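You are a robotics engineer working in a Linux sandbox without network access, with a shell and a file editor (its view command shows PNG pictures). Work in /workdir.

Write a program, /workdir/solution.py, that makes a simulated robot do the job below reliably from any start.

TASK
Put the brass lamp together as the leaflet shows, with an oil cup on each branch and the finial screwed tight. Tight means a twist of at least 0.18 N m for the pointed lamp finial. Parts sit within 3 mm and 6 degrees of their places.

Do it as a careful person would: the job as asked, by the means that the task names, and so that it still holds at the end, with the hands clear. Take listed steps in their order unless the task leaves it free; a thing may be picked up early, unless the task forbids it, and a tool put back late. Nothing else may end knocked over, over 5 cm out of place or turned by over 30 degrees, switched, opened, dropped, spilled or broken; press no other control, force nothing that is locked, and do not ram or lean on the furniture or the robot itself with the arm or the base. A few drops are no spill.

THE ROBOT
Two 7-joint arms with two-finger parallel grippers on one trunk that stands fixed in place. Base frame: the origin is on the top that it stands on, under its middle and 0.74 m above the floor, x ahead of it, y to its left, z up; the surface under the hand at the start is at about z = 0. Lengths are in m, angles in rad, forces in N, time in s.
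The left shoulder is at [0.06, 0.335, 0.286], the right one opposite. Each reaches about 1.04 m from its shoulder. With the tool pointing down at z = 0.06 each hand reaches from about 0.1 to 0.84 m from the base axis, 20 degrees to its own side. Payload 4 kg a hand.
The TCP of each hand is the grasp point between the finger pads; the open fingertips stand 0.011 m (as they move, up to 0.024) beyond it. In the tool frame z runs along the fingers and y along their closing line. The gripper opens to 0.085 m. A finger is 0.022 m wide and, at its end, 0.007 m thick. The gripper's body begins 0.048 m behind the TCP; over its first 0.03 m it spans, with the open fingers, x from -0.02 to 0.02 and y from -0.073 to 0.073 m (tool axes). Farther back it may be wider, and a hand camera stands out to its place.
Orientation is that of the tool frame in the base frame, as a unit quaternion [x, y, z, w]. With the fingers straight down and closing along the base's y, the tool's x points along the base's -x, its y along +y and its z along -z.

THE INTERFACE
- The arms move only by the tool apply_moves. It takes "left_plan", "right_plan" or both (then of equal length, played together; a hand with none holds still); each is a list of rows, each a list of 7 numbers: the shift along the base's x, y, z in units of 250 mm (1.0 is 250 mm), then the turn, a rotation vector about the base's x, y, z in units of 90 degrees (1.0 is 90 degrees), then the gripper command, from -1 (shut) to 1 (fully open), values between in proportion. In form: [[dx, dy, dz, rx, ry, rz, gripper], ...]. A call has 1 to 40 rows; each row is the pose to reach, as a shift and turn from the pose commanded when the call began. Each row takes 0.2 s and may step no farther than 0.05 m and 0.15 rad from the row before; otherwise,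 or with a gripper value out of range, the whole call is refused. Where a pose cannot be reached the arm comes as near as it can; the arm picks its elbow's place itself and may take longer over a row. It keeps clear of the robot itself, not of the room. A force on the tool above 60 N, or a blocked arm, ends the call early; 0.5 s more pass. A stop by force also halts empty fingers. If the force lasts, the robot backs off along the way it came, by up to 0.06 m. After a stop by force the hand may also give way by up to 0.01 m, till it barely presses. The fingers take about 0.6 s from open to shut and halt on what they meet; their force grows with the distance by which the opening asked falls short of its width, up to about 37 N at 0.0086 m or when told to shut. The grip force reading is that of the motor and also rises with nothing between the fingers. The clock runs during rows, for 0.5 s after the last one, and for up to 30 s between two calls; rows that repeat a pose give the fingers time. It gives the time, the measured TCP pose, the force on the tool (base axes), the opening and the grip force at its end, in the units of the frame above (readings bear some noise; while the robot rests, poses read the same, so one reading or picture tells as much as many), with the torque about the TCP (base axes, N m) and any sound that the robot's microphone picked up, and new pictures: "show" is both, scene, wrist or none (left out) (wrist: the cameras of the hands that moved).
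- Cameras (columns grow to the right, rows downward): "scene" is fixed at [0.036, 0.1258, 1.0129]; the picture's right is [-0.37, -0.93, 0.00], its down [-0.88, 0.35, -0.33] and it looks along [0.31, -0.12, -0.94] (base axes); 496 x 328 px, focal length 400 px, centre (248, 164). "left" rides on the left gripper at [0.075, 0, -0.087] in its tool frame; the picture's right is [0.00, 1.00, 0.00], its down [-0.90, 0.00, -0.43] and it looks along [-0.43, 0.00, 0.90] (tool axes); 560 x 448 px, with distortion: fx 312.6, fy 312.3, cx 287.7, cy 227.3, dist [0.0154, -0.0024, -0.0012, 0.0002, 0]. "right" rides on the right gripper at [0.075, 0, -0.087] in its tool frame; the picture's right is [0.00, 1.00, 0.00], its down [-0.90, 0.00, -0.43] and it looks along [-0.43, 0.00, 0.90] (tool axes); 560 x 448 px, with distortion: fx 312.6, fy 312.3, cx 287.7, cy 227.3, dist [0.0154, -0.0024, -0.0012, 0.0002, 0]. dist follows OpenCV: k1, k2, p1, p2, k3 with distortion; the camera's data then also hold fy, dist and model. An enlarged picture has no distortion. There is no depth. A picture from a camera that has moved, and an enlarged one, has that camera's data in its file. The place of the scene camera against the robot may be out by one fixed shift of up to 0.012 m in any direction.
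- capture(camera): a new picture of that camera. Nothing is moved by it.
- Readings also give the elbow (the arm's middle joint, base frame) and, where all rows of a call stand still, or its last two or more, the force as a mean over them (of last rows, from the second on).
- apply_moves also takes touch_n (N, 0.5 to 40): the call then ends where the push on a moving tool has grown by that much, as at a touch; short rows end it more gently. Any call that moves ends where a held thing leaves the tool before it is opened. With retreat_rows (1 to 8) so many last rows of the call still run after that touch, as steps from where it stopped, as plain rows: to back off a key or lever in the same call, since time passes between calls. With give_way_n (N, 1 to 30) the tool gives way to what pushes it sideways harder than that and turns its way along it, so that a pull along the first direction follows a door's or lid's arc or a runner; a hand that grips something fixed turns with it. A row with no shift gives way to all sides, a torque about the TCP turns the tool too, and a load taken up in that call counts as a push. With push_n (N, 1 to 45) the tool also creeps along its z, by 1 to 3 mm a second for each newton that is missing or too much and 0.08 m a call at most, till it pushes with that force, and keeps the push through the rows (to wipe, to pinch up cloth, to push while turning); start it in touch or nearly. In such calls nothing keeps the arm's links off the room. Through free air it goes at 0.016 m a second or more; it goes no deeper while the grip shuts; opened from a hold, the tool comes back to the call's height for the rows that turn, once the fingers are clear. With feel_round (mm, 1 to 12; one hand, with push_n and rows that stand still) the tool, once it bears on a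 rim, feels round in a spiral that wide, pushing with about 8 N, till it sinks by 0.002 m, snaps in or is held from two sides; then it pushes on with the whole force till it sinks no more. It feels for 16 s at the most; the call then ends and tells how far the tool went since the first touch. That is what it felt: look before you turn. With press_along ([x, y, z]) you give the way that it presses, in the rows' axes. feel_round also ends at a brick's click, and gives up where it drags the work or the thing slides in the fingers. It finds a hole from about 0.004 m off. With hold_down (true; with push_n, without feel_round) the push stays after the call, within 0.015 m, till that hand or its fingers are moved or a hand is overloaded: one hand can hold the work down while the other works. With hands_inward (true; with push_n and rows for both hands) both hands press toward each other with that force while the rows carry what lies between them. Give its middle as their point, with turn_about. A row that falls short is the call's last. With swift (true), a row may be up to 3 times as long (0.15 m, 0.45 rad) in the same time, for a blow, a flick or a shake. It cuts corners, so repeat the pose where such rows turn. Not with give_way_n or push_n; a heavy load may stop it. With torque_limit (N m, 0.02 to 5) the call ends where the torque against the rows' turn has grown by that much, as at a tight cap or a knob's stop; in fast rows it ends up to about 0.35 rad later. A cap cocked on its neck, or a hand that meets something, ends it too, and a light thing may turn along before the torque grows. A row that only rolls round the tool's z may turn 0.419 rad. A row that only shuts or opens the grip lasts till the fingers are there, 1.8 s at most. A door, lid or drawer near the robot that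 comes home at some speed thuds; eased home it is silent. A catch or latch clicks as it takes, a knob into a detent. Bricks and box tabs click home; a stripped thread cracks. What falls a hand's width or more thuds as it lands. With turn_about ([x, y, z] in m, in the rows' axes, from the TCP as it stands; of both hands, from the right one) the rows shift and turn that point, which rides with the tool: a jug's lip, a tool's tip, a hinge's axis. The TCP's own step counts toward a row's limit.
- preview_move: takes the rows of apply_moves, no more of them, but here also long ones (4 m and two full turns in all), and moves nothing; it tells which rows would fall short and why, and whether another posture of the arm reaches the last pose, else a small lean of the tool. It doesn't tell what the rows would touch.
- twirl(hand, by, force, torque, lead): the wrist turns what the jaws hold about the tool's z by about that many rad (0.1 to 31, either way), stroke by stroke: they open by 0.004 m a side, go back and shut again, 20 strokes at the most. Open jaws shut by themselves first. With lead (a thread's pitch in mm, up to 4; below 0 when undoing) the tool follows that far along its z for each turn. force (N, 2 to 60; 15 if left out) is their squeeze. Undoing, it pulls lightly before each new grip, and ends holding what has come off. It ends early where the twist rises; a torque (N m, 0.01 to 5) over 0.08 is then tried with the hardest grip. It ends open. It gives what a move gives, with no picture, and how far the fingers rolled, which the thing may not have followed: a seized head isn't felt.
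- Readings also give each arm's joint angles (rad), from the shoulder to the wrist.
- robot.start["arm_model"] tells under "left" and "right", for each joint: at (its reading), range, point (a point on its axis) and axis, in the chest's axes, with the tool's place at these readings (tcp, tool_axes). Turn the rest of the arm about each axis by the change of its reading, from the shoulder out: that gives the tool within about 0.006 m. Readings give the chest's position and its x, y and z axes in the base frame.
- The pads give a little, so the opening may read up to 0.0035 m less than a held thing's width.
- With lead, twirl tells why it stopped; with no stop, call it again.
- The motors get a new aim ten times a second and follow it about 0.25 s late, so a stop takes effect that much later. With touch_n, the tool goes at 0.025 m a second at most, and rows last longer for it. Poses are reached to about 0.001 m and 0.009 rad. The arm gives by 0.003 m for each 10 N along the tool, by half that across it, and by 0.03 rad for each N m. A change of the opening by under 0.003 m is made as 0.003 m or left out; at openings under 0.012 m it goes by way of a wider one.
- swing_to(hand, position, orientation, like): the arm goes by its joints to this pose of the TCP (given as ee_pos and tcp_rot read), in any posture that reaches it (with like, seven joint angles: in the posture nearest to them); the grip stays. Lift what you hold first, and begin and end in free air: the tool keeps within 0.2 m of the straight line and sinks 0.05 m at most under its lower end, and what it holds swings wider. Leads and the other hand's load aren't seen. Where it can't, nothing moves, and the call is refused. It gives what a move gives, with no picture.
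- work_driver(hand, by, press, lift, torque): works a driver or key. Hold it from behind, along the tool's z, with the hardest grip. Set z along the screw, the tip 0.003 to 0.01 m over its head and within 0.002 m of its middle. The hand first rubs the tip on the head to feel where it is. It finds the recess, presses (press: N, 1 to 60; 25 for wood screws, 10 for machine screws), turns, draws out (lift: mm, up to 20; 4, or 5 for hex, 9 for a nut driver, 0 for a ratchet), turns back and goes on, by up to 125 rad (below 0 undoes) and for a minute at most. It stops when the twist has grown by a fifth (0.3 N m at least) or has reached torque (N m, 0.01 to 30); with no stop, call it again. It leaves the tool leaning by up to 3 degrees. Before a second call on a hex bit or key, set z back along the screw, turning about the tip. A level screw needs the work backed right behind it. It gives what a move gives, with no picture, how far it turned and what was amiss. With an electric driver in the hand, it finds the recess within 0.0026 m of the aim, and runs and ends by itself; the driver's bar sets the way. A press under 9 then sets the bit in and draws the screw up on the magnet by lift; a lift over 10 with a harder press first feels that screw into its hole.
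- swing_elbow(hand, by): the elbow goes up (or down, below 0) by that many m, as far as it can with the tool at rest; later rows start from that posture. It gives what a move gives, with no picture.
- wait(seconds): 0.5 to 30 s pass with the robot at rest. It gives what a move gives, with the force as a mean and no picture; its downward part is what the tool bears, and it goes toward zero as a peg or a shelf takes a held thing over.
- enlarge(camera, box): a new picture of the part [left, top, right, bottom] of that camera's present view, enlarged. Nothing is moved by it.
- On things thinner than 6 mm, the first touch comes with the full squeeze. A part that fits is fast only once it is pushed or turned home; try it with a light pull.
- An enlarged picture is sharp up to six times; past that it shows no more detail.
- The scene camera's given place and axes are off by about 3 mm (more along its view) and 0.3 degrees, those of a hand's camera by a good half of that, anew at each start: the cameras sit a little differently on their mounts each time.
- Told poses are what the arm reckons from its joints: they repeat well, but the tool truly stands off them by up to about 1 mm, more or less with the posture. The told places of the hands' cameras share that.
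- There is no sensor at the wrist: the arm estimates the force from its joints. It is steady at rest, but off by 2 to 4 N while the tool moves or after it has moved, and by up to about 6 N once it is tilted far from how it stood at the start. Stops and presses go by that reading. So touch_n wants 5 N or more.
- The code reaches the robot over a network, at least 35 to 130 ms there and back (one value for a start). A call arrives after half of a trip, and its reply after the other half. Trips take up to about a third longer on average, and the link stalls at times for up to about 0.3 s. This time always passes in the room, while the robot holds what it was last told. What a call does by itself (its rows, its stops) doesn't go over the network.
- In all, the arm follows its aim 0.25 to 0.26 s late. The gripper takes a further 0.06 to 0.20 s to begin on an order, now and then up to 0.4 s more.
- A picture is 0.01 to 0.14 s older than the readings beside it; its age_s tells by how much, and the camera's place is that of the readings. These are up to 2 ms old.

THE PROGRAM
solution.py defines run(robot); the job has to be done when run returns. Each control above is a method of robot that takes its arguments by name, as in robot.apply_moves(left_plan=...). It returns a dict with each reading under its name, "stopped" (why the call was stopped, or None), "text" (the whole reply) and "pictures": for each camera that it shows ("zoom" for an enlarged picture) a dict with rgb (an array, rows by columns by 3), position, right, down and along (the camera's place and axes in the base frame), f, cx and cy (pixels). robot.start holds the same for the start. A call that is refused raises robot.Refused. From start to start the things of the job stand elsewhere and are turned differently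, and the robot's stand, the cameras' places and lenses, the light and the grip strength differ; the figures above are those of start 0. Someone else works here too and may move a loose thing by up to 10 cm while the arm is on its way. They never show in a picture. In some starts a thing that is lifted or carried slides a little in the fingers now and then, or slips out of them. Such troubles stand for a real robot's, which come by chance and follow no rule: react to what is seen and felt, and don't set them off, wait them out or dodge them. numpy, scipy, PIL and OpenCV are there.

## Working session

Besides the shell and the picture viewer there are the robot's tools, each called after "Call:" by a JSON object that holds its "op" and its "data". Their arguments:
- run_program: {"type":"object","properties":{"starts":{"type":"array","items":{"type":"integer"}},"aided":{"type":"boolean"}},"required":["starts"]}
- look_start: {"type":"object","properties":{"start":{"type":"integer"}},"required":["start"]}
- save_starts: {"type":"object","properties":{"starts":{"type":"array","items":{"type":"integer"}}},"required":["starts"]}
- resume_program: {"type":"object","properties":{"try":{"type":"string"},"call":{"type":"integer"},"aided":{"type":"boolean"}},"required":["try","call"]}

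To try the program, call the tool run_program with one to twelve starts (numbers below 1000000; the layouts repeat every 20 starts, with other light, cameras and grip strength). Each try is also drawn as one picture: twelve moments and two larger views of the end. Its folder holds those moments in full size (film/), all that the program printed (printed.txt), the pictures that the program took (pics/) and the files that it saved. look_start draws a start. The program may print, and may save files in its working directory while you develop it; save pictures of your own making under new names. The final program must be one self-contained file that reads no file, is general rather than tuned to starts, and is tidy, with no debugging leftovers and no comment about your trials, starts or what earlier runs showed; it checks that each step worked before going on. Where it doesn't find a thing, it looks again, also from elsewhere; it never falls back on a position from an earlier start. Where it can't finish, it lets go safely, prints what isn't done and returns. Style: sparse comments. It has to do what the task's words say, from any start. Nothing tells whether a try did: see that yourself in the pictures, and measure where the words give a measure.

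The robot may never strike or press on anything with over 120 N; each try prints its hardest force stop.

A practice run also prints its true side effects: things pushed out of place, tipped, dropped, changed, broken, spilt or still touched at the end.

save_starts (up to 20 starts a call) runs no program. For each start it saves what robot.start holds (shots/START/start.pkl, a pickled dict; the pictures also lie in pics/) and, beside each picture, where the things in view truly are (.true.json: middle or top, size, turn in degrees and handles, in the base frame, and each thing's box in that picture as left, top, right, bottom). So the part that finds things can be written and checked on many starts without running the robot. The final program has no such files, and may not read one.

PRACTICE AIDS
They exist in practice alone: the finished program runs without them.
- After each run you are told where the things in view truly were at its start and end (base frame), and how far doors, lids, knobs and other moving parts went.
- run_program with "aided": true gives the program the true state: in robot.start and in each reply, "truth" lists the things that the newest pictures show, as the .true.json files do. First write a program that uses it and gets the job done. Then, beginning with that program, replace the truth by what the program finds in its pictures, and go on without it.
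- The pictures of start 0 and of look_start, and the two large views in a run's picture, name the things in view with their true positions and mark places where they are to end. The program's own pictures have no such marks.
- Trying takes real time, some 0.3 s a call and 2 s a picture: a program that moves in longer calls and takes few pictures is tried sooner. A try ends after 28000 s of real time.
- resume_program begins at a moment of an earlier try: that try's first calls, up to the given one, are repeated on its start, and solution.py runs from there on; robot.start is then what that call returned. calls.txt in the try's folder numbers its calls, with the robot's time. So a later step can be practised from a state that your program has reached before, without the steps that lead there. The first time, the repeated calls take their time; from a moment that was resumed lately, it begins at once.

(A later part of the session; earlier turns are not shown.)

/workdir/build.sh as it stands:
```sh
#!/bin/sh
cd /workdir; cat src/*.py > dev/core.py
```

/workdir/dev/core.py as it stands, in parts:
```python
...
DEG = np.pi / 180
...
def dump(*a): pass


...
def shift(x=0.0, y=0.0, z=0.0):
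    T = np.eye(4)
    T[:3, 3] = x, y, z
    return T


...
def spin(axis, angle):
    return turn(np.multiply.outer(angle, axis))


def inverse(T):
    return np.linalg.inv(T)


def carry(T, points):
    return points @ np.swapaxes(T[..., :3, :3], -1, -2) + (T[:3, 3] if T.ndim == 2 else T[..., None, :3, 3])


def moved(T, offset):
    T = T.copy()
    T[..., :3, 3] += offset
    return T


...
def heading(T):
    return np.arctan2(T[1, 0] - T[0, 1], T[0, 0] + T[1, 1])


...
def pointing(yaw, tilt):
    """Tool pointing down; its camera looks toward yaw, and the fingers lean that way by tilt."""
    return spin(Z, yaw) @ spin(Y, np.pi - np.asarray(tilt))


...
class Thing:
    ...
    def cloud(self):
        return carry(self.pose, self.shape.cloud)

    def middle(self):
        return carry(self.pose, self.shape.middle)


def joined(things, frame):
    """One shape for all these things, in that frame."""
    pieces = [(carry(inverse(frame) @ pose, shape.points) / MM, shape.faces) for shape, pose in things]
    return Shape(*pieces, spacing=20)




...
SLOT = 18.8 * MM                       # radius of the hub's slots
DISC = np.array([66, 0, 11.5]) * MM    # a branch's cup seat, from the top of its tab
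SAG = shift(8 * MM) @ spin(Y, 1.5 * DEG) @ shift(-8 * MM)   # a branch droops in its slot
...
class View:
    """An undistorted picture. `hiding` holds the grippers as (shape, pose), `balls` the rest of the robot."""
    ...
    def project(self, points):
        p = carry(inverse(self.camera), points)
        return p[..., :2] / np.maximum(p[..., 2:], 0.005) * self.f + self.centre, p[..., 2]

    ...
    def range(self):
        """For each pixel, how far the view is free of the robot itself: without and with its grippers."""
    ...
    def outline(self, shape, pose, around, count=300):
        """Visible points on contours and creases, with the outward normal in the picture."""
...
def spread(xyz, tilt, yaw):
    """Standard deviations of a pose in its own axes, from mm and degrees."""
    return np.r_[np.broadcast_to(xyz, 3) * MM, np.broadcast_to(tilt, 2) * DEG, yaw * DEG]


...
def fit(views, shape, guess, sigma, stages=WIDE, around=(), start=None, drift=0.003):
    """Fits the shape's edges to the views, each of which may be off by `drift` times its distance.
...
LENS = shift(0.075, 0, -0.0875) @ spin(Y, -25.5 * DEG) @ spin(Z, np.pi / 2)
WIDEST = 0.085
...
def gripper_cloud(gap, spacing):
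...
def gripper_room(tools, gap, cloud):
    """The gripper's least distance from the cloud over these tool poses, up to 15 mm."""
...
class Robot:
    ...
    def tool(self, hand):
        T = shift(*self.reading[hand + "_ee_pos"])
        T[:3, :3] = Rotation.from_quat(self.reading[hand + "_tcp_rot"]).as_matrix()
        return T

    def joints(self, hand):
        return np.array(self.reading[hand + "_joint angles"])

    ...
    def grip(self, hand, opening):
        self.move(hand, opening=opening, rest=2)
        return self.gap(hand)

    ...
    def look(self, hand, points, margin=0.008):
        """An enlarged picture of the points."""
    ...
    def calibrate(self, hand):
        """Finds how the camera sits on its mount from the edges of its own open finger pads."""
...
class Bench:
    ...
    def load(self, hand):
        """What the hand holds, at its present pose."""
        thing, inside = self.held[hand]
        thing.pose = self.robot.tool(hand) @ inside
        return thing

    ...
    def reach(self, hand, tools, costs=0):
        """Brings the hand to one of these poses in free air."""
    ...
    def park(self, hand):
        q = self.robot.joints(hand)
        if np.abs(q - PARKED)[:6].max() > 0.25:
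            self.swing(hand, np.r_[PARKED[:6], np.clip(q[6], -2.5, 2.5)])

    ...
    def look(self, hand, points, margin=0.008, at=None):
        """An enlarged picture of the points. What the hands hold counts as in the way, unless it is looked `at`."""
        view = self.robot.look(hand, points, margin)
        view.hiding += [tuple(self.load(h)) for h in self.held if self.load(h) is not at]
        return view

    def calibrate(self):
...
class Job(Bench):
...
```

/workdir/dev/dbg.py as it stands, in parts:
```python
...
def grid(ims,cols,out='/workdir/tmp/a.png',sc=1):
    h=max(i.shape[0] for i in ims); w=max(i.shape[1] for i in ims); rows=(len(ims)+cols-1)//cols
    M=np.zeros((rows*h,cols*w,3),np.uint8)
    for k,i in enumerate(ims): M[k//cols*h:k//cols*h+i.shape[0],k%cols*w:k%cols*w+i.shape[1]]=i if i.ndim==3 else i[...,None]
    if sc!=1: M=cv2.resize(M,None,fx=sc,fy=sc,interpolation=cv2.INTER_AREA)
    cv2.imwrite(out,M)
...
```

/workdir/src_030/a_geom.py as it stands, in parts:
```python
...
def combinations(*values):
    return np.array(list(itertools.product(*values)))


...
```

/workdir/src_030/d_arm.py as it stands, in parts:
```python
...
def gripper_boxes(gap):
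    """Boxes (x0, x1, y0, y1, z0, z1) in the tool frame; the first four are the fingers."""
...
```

View /workdir/runs/030_start61/film/10_1081s.png

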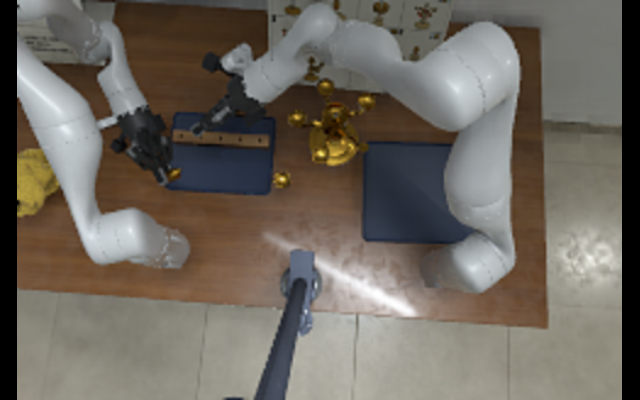

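```bash
cd /workdir; ./build.sh; cat > tmp/c61.py <<'E'
import sys,json,glob,numpy as np
sys.path.insert(0,'/workdir/dev')
from core import *
d='/workdir/runs/030_start61'
L=[l.split() for l in open(d+'/calls.txt')]
E=[int(l[0]) for l in L if l[-1]=='enlarge']
fs=sorted(glob.glob(d+'/pics/*_zoom.png'),key=lambda f:int(f.split('/')[-1].split('_')[0]))
P=dict(zip(E,fs))
np.set_printoptions(precision=3,suppress=True)
for n in (868,869,878,880,889,894,898):
    j=json.load(open(P[n][:-3]+'json'))
    C=shift(*j['position']); C[:3,:3]=np.c_[j['right'],j['down'],j['along']]
    T=C@inverse(LENS)
    print(n,P[n].split('/')[-1],'cam',C[:3,3],'tcp',T[:3,3],'x',T[:3,0],'y',T[:3,1],'z',T[:3,2])
    cup=Thing('cup',shift(0.319,-0.122,0.122))
    if n==880:
        for dz in (0,0.02,0.04,0.06,0.08,0.09):
            print(dz,gripper_room(moved(T,-dz*Z),0.04,cup.cloud()), carry(inverse(moved(T,-dz*Z)),cup.middle())*1000)
E
python tmp/c61.py
```

```text
868 921_zoom.png cam [ 0.514 -0.087  0.291] tcp [ 0.419 -0.034  0.252] x [ 0.752 -0.429 -0.5  ] y [-0.488 -0.873  0.013] z [-0.442  0.234 -0.866]
869 922_zoom.png cam [ 0.514 -0.087  0.291] tcp [ 0.419 -0.034  0.252] x [ 0.752 -0.429 -0.5  ] y [-0.489 -0.872  0.013] z [-0.442  0.235 -0.866]
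878 932_zoom.png cam [ 0.321 -0.119  0.255] tcp [ 0.261 -0.11   0.157] x [ 0.972 -0.184  0.149] y [-0.189 -0.982  0.022] z [ 0.143 -0.049 -0.989]
880 934_zoom.png cam [ 0.312 -0.168  0.224] tcp [ 0.251 -0.159  0.127] x [ 0.972 -0.182  0.148] y [-0.189 -0.982  0.028] z [ 0.14  -0.055 -0.989]
0 0.015 [ 60.701 -48.629  -1.708]
0.02 0.015 [ 63.662 -48.064 -21.48 ]
0.04 0.015 [ 66.623 -47.5   -41.251]
0.06 0.011765008983972902 [ 69.584 -46.936 -61.023]
0.08 0.00840652407393401 [ 72.545 -46.372 -80.794]
0.09 0.00812443907280462 [ 74.026 -46.09  -90.68 ]
889 943_zoom.png cam [ 0.309 -0.172  0.222] tcp [ 0.249 -0.161  0.124] x [ 0.972 -0.177  0.151] y [-0.18  -0.984  0.   ] z [ 0.149 -0.027 -0.989]
894 948_zoom.png cam [0.318 0.344 0.125] tcp [0.326 0.229 0.131] x [-0.666  0.581 -0.468] y [ 0.576  0.001 -0.818] z [-0.474 -0.814 -0.335]
898 952_zoom.png cam [0.274 0.432 0.123] tcp [0.223 0.329 0.129] x [-0.282  0.837 -0.469] y [ 0.5   -0.289 -0.817] z [-0.819 -0.464 -0.337]
```

```bash
cd /workdir; python - <<'E'
import cv2,numpy as np
d='runs/030_start61/pics/'
ims=[cv2.imread(d+f'{n}_zoom.png') for n in (943,948,949,952)]
print([i.shape for i in ims])
ims=[cv2.resize(i,(760,608)) for i in ims]
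cv2.imwrite('tmp/b.png',np.vstack([np.hstack(ims[:2]),np.hstack(ims[2:])]))
E
```

```text
[(445, 560, 3), (445, 560, 3), (445, 560, 3), (445, 560, 3)]
```

View /workdir/tmp/b.png

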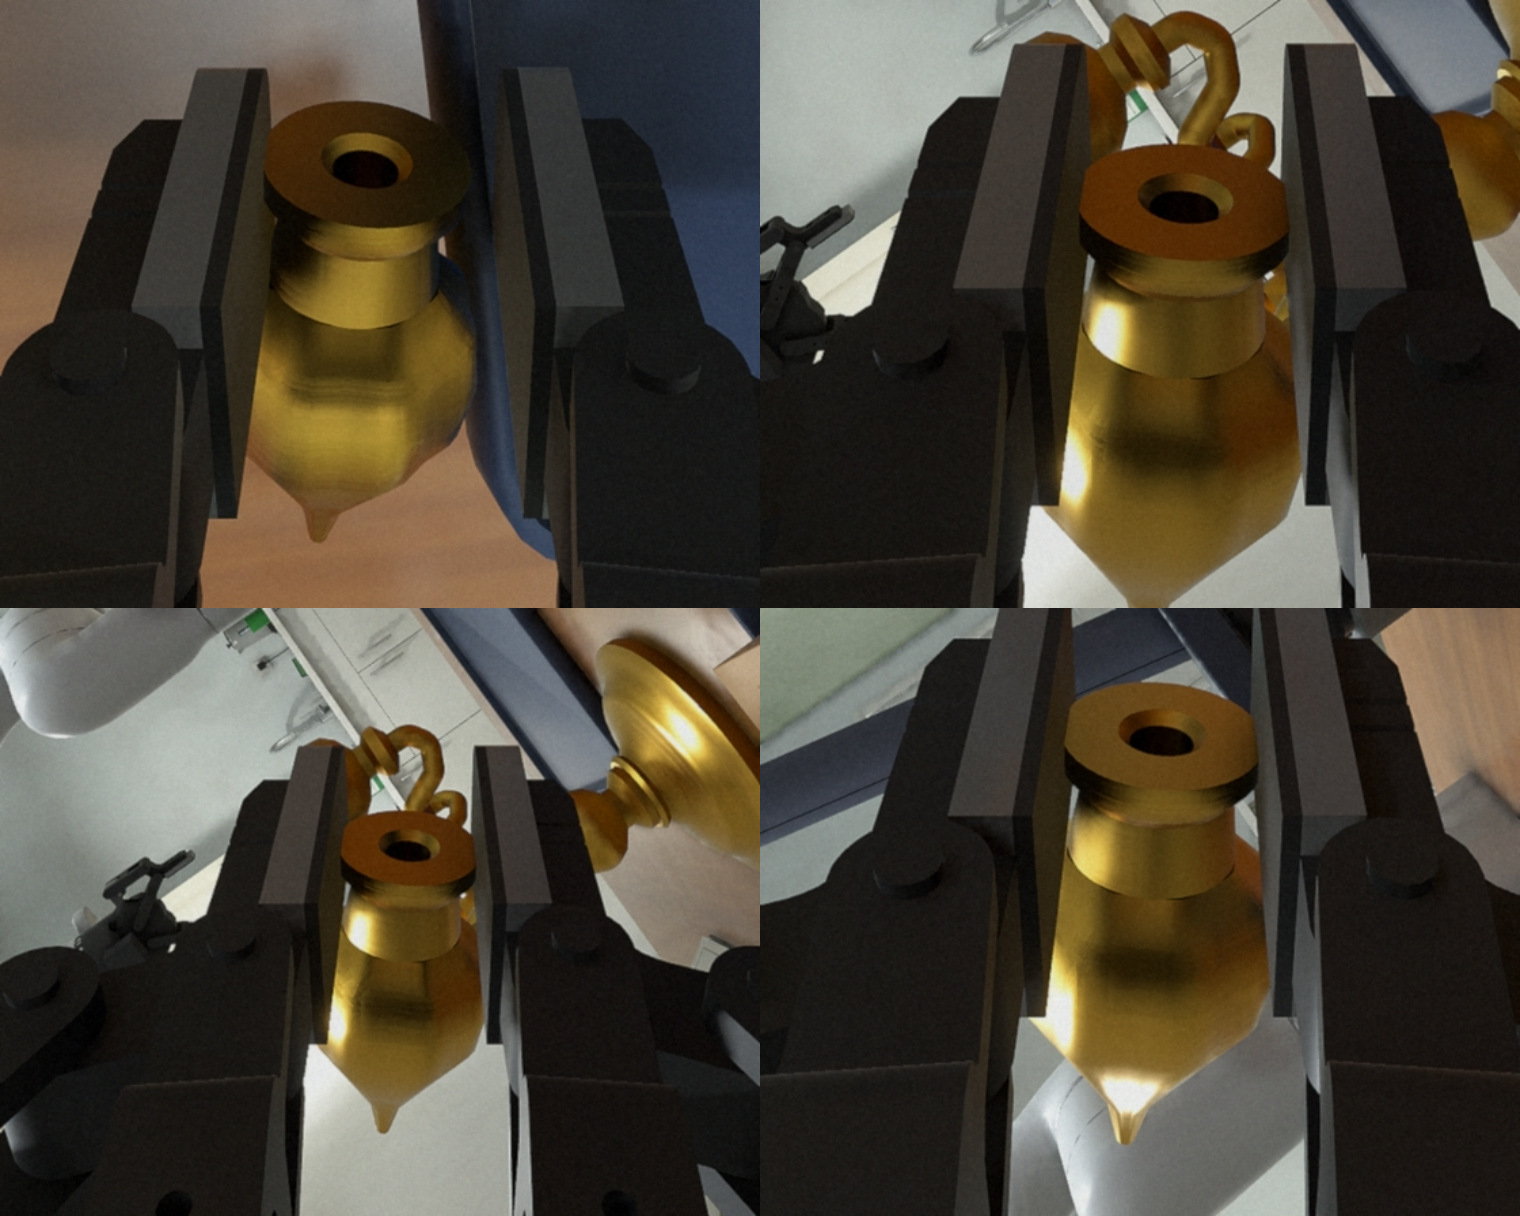

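```bash
cd /workdir; cat > tmp/c61b.py <<'E'
import sys,json,glob,numpy as np,cv2
sys.path.insert(0,'/workdir/dev')
from core import *
d='/workdir/runs/030_start61'
L=[l.split() for l in open(d+'/calls.txt')]
E=[int(l[0]) for l in L if l[-1]=='enlarge']
fs=sorted(glob.glob(d+'/pics/*_zoom.png'),key=lambda f:int(f.split('/')[-1].split('_')[0]))
P=dict(zip(E,fs))
np.set_printoptions(precision=3,suppress=True)
def view(n):
    j=json.load(open(P[n][:-3]+'json'))
    C=shift(*j['position']); C[:3,:3]=np.c_[j['right'],j['down'],j['along']]
    j['rgb']=cv2.imread(P[n])[...,::-1].copy()
    return View(j,C)
def lamp(x,y,h):
    F=shift(x,y,0); parts=[Thing('foot',F),Thing('thick stem',F@shift(z=.036)),Thing('hub',F@shift(z=.092)@spin(Z,h*DEG)),Thing('slim stem',F@shift(z=.112)),Thing('bowl',F@shift(z=.162))]
    for k in range(5):
        B=parts[2].pose@spin(Z,k*72*DEG)@shift(SLOT,0,.02)@SAG
        parts+=[Thing('branch',B),Thing('cup',B@shift(*DISC))]
    return parts
out=[]
for ns in ((865,868),(922,925)):
    vs=[view(n) for n in ns]
    best=None
    for h in range(-161,-89,8):
        parts=lamp(.368,-.053,h); sh=joined(parts,parts[0].pose)
        r=fit(vs,sh,parts[0].pose,spread([8,8,2],.3,8),[('colour',r) for r in (10,6,4,2.5,1.5,1)])
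        if best is None or r[1]>best[0]: best=r[1],h+heading(r[0])/DEG,r[0],sh
    print(ns,best[0],best[1],best[2][:3,3])
    for v in vs:
        im=v.rgb[...,::-1].copy()
        loc=v.outline(best[3],best[2],[],800)[0]
        for p in v.project(carry(best[2],loc))[0]: cv2.circle(im,tuple(int(a) for a in p),1,(0,0,255),-1)
        out.append(cv2.resize(im,(700,560)))
cv2.imwrite('tmp/b.png',np.vstack([np.hstack(out[:2]),np.hstack(out[2:])]))
E
python tmp/c61b.py
```

```text
(865, 868) 0.6103963736618495 -114.22788092801731 [ 0.368 -0.052  0.   ]
(922, 925) 0.6157759280077241 -125.40015352409915 [ 0.367 -0.052  0.001]
```

View /workdir/tmp/b.png

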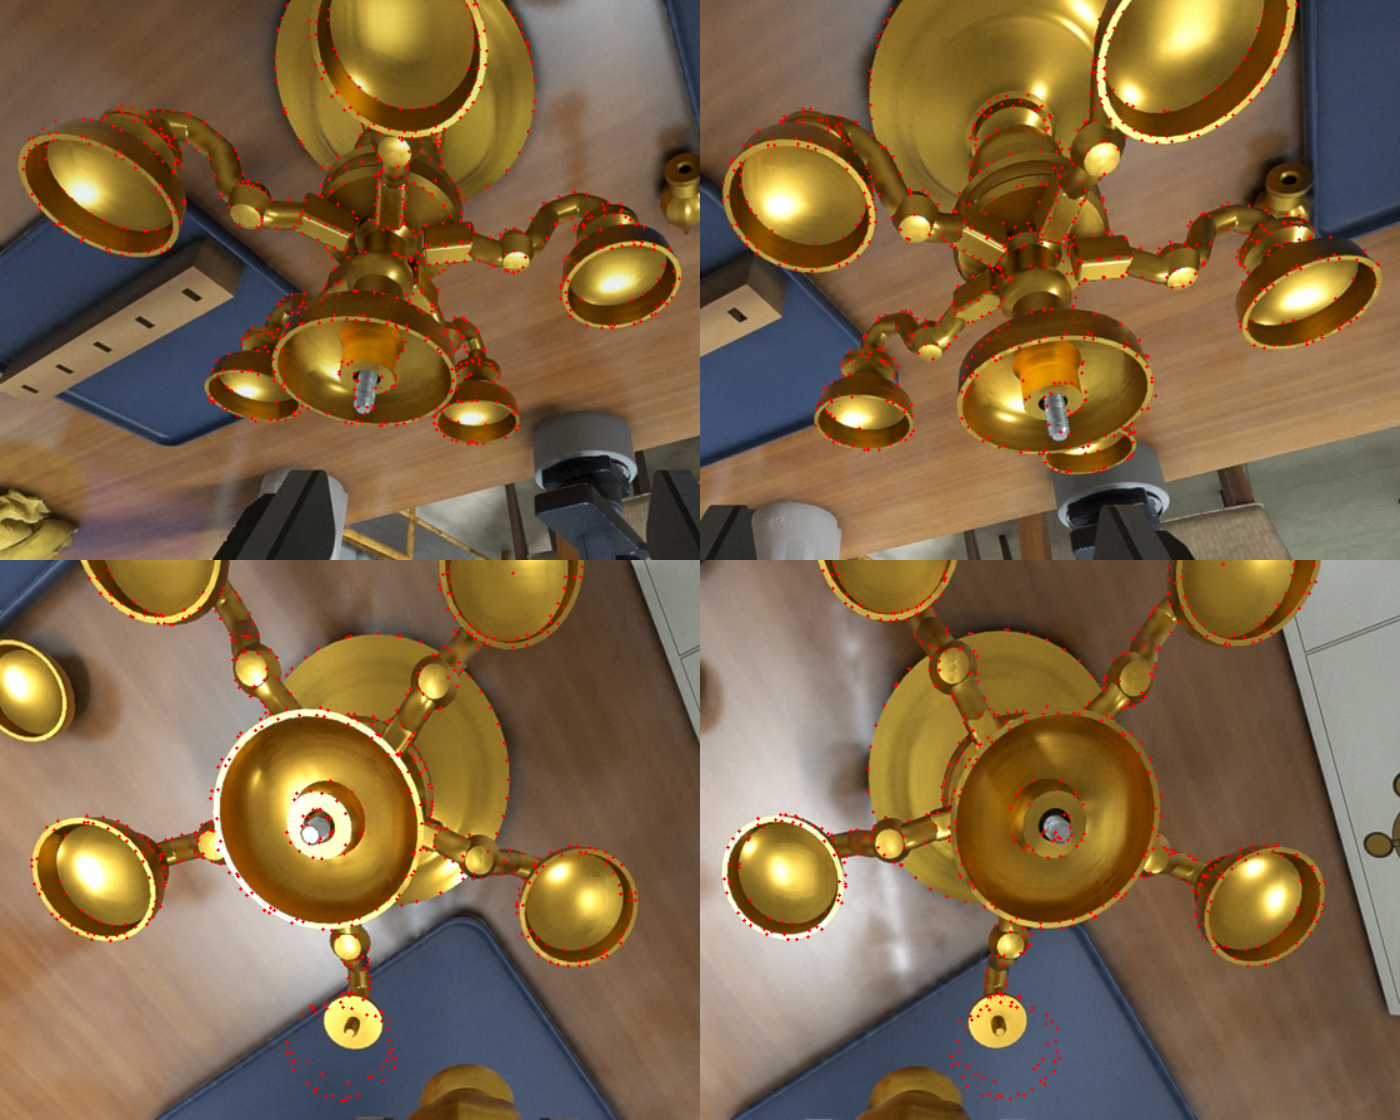

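```bash
cd /workdir; cp solution.py tmp/keep_v5.py; cat dev/driver.py; cat dev/final.py; cat dev/dbg.py; cat start0/pics/000_scene.true.json 2>/dev/null | head -c 1500; ls shots | head -30; ls start0/pics
```

```text
import sys; sys.path.insert(0,'/workdir/dev')
from run import full
def run(link): full(link)
"""src/*.py without the dev hooks -> given file"""
import ast,glob,re,sys
text='\n\n\n'.join(open(f).read().strip('\n') for f in sorted(glob.glob('/workdir/src/*.py')))+'\n'
lines=text.split('\n'); H=('log','trace','dump'); kill=set()
for n in ast.walk(ast.parse(text)):
    if (isinstance(n,ast.Expr) and isinstance(n.value,ast.Call) and getattr(n.value.func,'id','') in H) or (isinstance(n,ast.FunctionDef) and n.name in H):
        kill|=set(range(n.lineno-1,n.end_lineno))
text=re.sub(r'\n{4,}','\n\n\n','\n'.join(l for i,l in enumerate(lines) if i not in kill))
tree=ast.parse(text); open(sys.argv[1],'w').write(text)
for i,l in enumerate(text.split('\n')):
    if len(l)>120: print('LONG',i+1,len(l))
used={n.id for n in ast.walk(tree) if isinstance(n,ast.Name) and isinstance(n.ctx,ast.Load)}|{n.attr for n in ast.walk(tree) if isinstance(n,ast.Attribute)}
for n in ast.walk(tree):
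    if isinstance(n,(ast.FunctionDef,ast.ClassDef)):
        if n.name not in used and not n.name.startswith('__') and n.name!='run': print('unused def',n.name)
    if isinstance(n,ast.FunctionDef):
        ld={m.id for m in ast.walk(n) if isinstance(m,ast.Name) and isinstance(m.ctx,ast.Load)}
        for m in ast.walk(n):
            if isinstance(m,ast.Name) and isinstance(m.ctx,ast.Store) and m.id not in ld and m.id!='_': print('unused var',n.name,m.id,m.lineno)
            if isinstance(m,ast.arg) and m.arg not in ld and m.arg not in('self',): print('unused arg',n.name,m.arg,m.lineno)
for n in tree.body:
    if isinstance(n,ast.Assign):
        for m in ast.walk(n):
            if isinstance(m,ast.Name) and isinstance(m.ctx,ast.Store) and m.id not in used: print('unused const',m.id)
print(text.count('\n'),'lines')
import sys; sys.path.insert(0,'/workdir/dev')
import pickle, numpy as np, cv2
from core import *
np.set_printoptions(precision=3,suppress=True,linewidth=160)
def draw(v,things,label='',rot=False):
    im=v.rgb[:,:,::-1].copy()
    for t in things:
        shape,pose=t[:2]
        l,n,c=v.outline(shape,pose,t[2] if len(t)>2 else (),500)
        for p,k in zip(v.project(carry(pose,l))[0],c):
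            im[int(round(p[1])),int(round(p[0]))]=(0,0,255) if k else (255,0,255)
            cv2.circle(im,(int(p[0]*16),int(p[1]*16)),10,(0,0,255) if k else (255,0,255),-1,cv2.LINE_AA,4)
    if rot: im=cv2.rotate(im,cv2.ROTATE_180)
    cv2.putText(im,label,(4,16),0,0.5,(0,255,0),1)
    return im
def grid(ims,cols,out='/workdir/tmp/a.png',sc=1):
    h=max(i.shape[0] for i in ims); w=max(i.shape[1] for i in ims); rows=(len(ims)+cols-1)//cols
    M=np.zeros((rows*h,cols*w,3),np.uint8)
    for k,i in enumerate(ims): M[k//cols*h:k//cols*h+i.shape[0],k%cols*w:k%cols*w+i.shape[1]]=i if i.ndim==3 else i[...,None]
    if sc!=1: M=cv2.resize(M,None,fx=sc,fy=sc,interpolation=cv2.INTER_AREA)
    cv2.imwrite(out,M)
def LV(n,hand='left'): return View(pickle.load(open(n+'.pkl','rb'))[0],hand,np.eye(4),[])
def show(T): return f"{(T[:3,3]*1000).round(2)} ypr {Rotation.from_matrix(T[:3,:3]).as_euler('ZYX',degrees=True).round(1)}"
def load8(s):
    p,corr=pickle.load(open('/workdir/tmp/fing.pkl','rb'))
    d=pickle.load(open(f'/workdir/runs/008_start{s}/data.pkl','rb'))
    for n,v in d:
        v.camera=v.tool@LENS@corr[s,v.hand]; v.hiding=[(gripper_shape(v.gap),v.tool)]
    return [v for n,v in d if n=='full'],[v for n,v in d if n=='zoom']
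def truth(s):
    import json
    return json.load(open(f'/workdir/shots/{s%20}/pics/000_scene.true.json'))['things']
NM={'small oil cup':'cup','five-slot lamp hub':'hub','wide oil bowl':'bowl','thick lamp stem':'thick stem','slim lamp stem':'slim stem','lamp foot':'foot','lamp branch':'branch','pointed lamp finial':'finial'}
def compare(things,tr):
    out=[]
    for t in tr:
        if t['name'] not in NM: continue
        c=[(np.linalg.norm(x.middle()-t['centre']),x) for x in things if x.name==NM[t['name']]]
        d,x=min(c,key=lambda p:p[0]) if c else (9,None)
        if d>0.003 or abs(lean(x.pose)/DEG-t['tilt'])>6: out.append(f"{NM[t['name']]} {t['centre']} tilt {t['tilt']}: off {d*1e3:.0f} {lean(x.pose)/DEG if x else 0:.0f}")
    return out
def state(run,s,n):
    import glob
    f=max((int(x.split('_')[-1][:-4]),x) for x in glob.glob(f'/workdir/runs/{run}_start{s}/state_*.pkl') if int(x.split('_')[-1][:-4])<=n)[1]
    job=pickle.load(open(f,'rb'))[1]
    for t in job.trays+job.lamp+job.loose+[t for t,_ in job.held.values()]: t.shape=SHAPES[t.name]
    return job
def lastsurvey(run,s,n):
    import glob
    return pickle.load(open(max((int(x.split('survey')[-1][:-4]),x) for x in glob.glob(f'/workdir/runs/{run}_start{s}/survey*.pkl') if int(x.split('survey')[-1][:-4])<=n)[1],'rb'))
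0
1
10
11
12
13
14
15
16
17
18
19
2
3
4
5
6
7
8
9
000_left.json
000_left.png
000_right.json
000_right.png
000_scene.json
000_scene.png
```

View /workdir/start0/pics/000_scene.png

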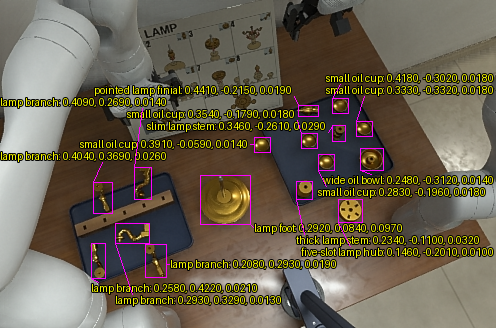

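```bash
cd /workdir; cat > dev/hands.py <<'E'
import sys; sys.path.insert(0,'/workdir/dev')
from core import *
import pickle
def go(link):
    job=Job(link); job.calibrate(); r=job.robot; out=[]
    for shown,eye in (('left','right'),('right','left')):
        s=1 if shown=='left' else -1
        job.park(shown); job.park(eye)
        centre=np.array([0.42,s*0.12,0.36])
        job.reach(shown,moved(pointing(np.array([0.0]),np.array([0.0])),centre))
        # eye looks horizontally along s*y
        target=centre+0.10*Z
        tools=[]
        for roll in range(0,360,45):
            for az in (0,-15,15):
                C=spin(Z,s*np.pi/2+az*DEG)@spin(Y,np.pi/2+0.1)@spin(Z,roll*DEG)
                C=moved(C,target-0.30*C[:3,2])
                tools.append(C@inverse(r.mount[eye]))
        job.reach(eye,np.array(tools))
        r.grip(shown,0.04)
        for yaw in (0,45,90,135,180,-45,-90,-135):
            try:
                job.reach(shown,moved(pointing(np.array([yaw*DEG]),np.array([0.0])),centre))
            except Setback as e:
                print(yaw,e); continue
            v=r.look(eye,carry(r.tool(shown),gripper_cloud(0.04,0.02)),0.03)
            out.append((shown,yaw,v.rgb,v.camera,v.f,v.centre,r.tool(shown),r.joints(shown)))
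        r.grip(shown,WIDEST)
    pickle.dump(out,open('/workdir/tmp/hands.pkl','wb'))
E
cat > solution.py <<'E'
import sys; sys.path.insert(0,'/workdir/dev')
from hands import go
def run(link): go(link)
E
```

```text
(no output)
```

Call:
{"op": "run_program", "data": {"starts": [61]}}

```text
start 61: the program ran to its end; ended at 162 s after 99 calls; force stops 0; side effects: none; picture: runs/031_start61/film.png
truly, at the start (base frame, m): lamp foot middle [0.368, -0.052, 0.097], turned 77.0 degrees; thick lamp stem middle [0.274, -0.242, 0.032], turned -15.0 degrees; five-slot lamp hub middle [0.248, -0.312, 0.014], turned -90.0 degrees; slim lamp stem middle [0.125, -0.235, 0.025], turned 21.0 degrees; wide oil bowl middle [0.238, -0.403, 0.014], turned -4.0 degrees; lamp branch middle [0.27, 0.358, 0.018], turned 93.0 degrees; small oil cup middle [0.148, -0.326, 0.014], turned 140.0 degrees; lamp branch middle [0.21, 0.239, 0.019], turned 35.0 degrees; small oil cup middle [0.35, -0.331, 0.018], turned -32.0 degrees; lamp branch middle [0.333, 0.358, 0.016], turned -132.0 degrees; small oil cup middle [0.333, -0.432, 0.018], turned -90.0 degrees; lamp branch middle [0.289, 0.123, 0.021], turned -144.0 degrees; small oil cup middle [0.418, -0.312, 0.018], turned -90.0 degrees; lamp branch middle [0.39, 0.258, 0.021], turned 86.0 degrees; small oil cup middle [0.438, -0.238, 0.018], turned -138.0 degrees; pointed lamp finial middle [0.242, -0.161, 0.014], turned 121.0 degrees
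truly, at the end (base frame, m): lamp foot middle [0.368, -0.052, 0.097], turned 77.0 degrees; thick lamp stem middle [0.274, -0.242, 0.032], turned -15.0 degrees; five-slot lamp hub middle [0.248, -0.312, 0.014], turned -90.0 degrees; slim lamp stem middle [0.125, -0.235, 0.025], turned 21.0 degrees; wide oil bowl middle [0.238, -0.403, 0.014], turned -4.0 degrees; lamp branch middle [0.27, 0.358, 0.018], turned 93.0 degrees; small oil cup middle [0.148, -0.326, 0.014], turned 140.0 degrees; lamp branch middle [0.21, 0.239, 0.019], turned 35.0 degrees; small oil cup middle [0.35, -0.331, 0.018], turned -32.0 degrees; lamp branch middle [0.333, 0.358, 0.016], turned -132.0 degrees; small oil cup middle [0.333, -0.432, 0.018], turned -90.0 degrees; lamp branch middle [0.289, 0.123, 0.021], turned -144.0 degrees; small oil cup middle [0.418, -0.312, 0.018], turned -90.0 degrees; lamp branch middle [0.39, 0.258, 0.021], turned 86.0 degrees; small oil cup middle [0.438, -0.238, 0.018], turned -138.0 degrees; pointed lamp finial middle [0.242, -0.161, 0.014], turned 121.0 degrees
```

```bash
cd /workdir; cp tmp/keep_v5.py solution.py; cat > tmp/hv.py <<'E'
import sys; sys.path.insert(0,'/workdir/dev')
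from dbg import *
out=pickle.load(open('tmp/hands.pkl','rb')); ims=[]
sel=[int(a) for a in sys.argv[1:]] or range(8)
for k in sel:
    shown,yaw,rgb,C,f,c,T,q=out[k]
    v=View(dict(rgb=rgb,f=f,cx=c[0]+.5,cy=c[1]+.5),C)
    S=2 if len(sel)<=4 else 1
    im=np.clip((rgb[...,::-1]/255.)**0.6*255,0,255).astype(np.uint8); im=cv2.resize(im,None,fx=S,fy=S,interpolation=cv2.INTER_CUBIC)
    for b in gripper_boxes(0.04)[8:]:
        P=combinations(b[:2],b[2:4],b[4:]); px=(v.project(carry(T,P))[0]+.5)*S-.5
        for i in range(8):
            for j in range(i):
                if bin(i^j).count('1')==1: cv2.line(im,tuple(px[i].round().astype(int)),tuple(px[j].round().astype(int)),(0,0,255),1)
    up=C[:3,:2].T@Z; a=np.degrees(np.arctan2(up[0],-up[1]))
    M=cv2.getRotationMatrix2D((im.shape[1]/2,im.shape[0]/2),a,1); im=cv2.warpAffine(im,M,im.shape[1::-1])
    cv2.putText(im,f'{k} {shown} {yaw}',(4,16),0,.5,(0,255,0),1); ims.append(im)
grid(ims,2 if len(sel)<=4 else 3,sc=0.75 if len(sel)<=4 else 1)
print(len(out))
E
python tmp/hv.py
```

```text
16
```

View /workdir/tmp/a.png

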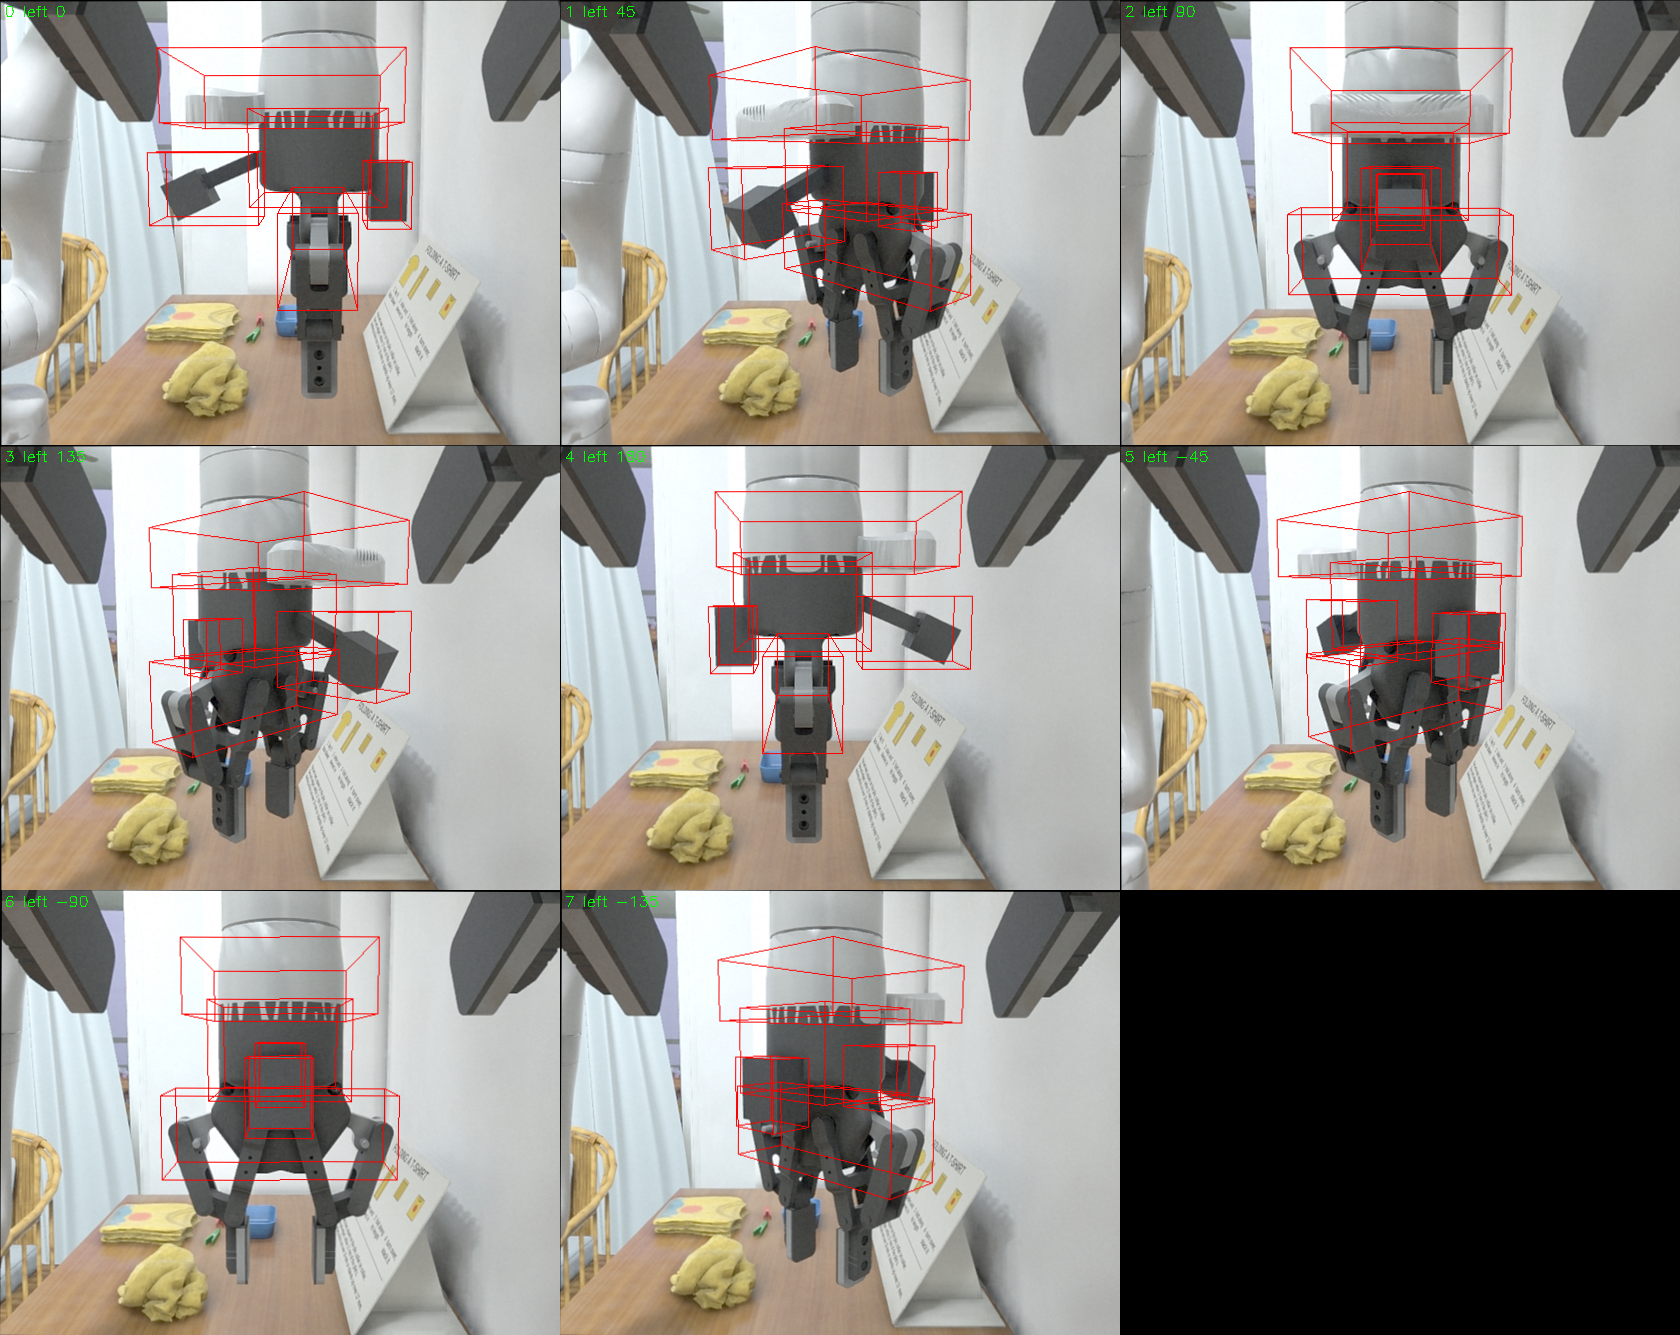

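```bash
cd /workdir; cat > solution.py <<'E'
def run(link):
    s=link.start
    for k in ('clock','left_ee_pos','left_tcp_rot','left_joint angles','right_joint angles','left_finger_gap'): print(k,s.get(k))
    r=link.wait(seconds=0.5)
    for k in ('clock','left_ee_pos','left_tcp_rot','left_joint angles','right_joint angles','left_finger_gap'): print(k,r.get(k))
    link.capture(camera='left'); link.capture(camera='scene')
E
```

```text
(no output)
```

Call:
{"op": "resume_program", "data": {"try": "030_start61", "call": 888}}

```text
start 61: the program ran to its end; ended at 1057 s after 3 calls; force stops 0; side effects: lp tray2 is still touched; lp finial is still touched; picture: runs/032_start61/film.png
truly, at the start (base frame, m): lamp foot middle [0.368, -0.052, 0.097], turned 77.0 degrees; thick lamp stem middle [0.274, -0.242, 0.032], turned -15.0 degrees; five-slot lamp hub middle [0.248, -0.312, 0.014], turned -90.0 degrees; slim lamp stem middle [0.125, -0.235, 0.025], turned 21.0 degrees; wide oil bowl middle [0.238, -0.403, 0.014], turned -4.0 degrees; lamp branch middle [0.27, 0.358, 0.018], turned 93.0 degrees; small oil cup middle [0.148, -0.326, 0.014], turned 140.0 degrees; lamp branch middle [0.21, 0.239, 0.019], turned 35.0 degrees; small oil cup middle [0.35, -0.331, 0.018], turned -32.0 degrees; lamp branch middle [0.333, 0.358, 0.016], turned -132.0 degrees; small oil cup middle [0.333, -0.432, 0.018], turned -90.0 degrees; lamp branch middle [0.289, 0.123, 0.021], turned -144.0 degrees; small oil cup middle [0.418, -0.312, 0.018], turned -90.0 degrees; lamp branch middle [0.39, 0.258, 0.021], turned 86.0 degrees; small oil cup middle [0.438, -0.238, 0.018], turned -138.0 degrees; pointed lamp finial middle [0.242, -0.161, 0.014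], turned 121.0 degrees
truly, at the end (base frame, m): lamp foot middle [0.368, -0.052, 0.097], turned 77.0 degrees; thick lamp stem middle [0.369, -0.052, 0.064], turned -14.0 degrees; wide oil bowl middle [0.368, -0.052, 0.172], turned 1.0 degrees; lamp branch middle [0.416, -0.025, 0.113], turned 30.0 degrees; small oil cup middle [0.351, 0.031, 0.136], turned 148.0 degrees; lamp branch middle [0.409, -0.09, 0.113], turned -42.0 degrees; small oil cup middle [0.443, -0.01, 0.136], turned -48.0 degrees; small oil cup middle [0.333, -0.131, 0.136], turned -40.0 degrees; small oil cup middle [0.432, -0.11, 0.136], turned -117.0 degrees; pointed lamp finial middle [0.228, -0.153, 0.102], turned 99.0 degrees; brass parts tray middle [0.312, -0.31, 0.051], turned -94.0 degrees; lamp leaflet middle [0.611, -0.086, 0.133], turned -93.0 degrees; branch tray middle [0.314, 0.231, 0.017], turned -89.0 degrees
clock 1055.6
left_ee_pos [0.248, -0.1616, 0.1243]
left_tcp_rot [0.993, -0.09, 0.076, 0.007]
left_joint angles [1.091, 0.675, -0.312, 1.566, 0.428, 0.906, -1.415]
right_joint angles [-1.098, 0.209, 0.014, 1.386, -0.003, 1.545, -0.867]
left_finger_gap 0.0239
clock 1056.7
left_ee_pos [0.2483, -0.1615, 0.1243]
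left_tcp_rot [0.993, -0.091, 0.076, 0.006]
left_joint angles [1.091, 0.677, -0.312, 1.566, 0.429, 0.906, -1.414]
right_joint angles [-1.098, 0.209, 0.014, 1.386, -0.003, 1.545, -0.867]
left_finger_gap 0.0239
```

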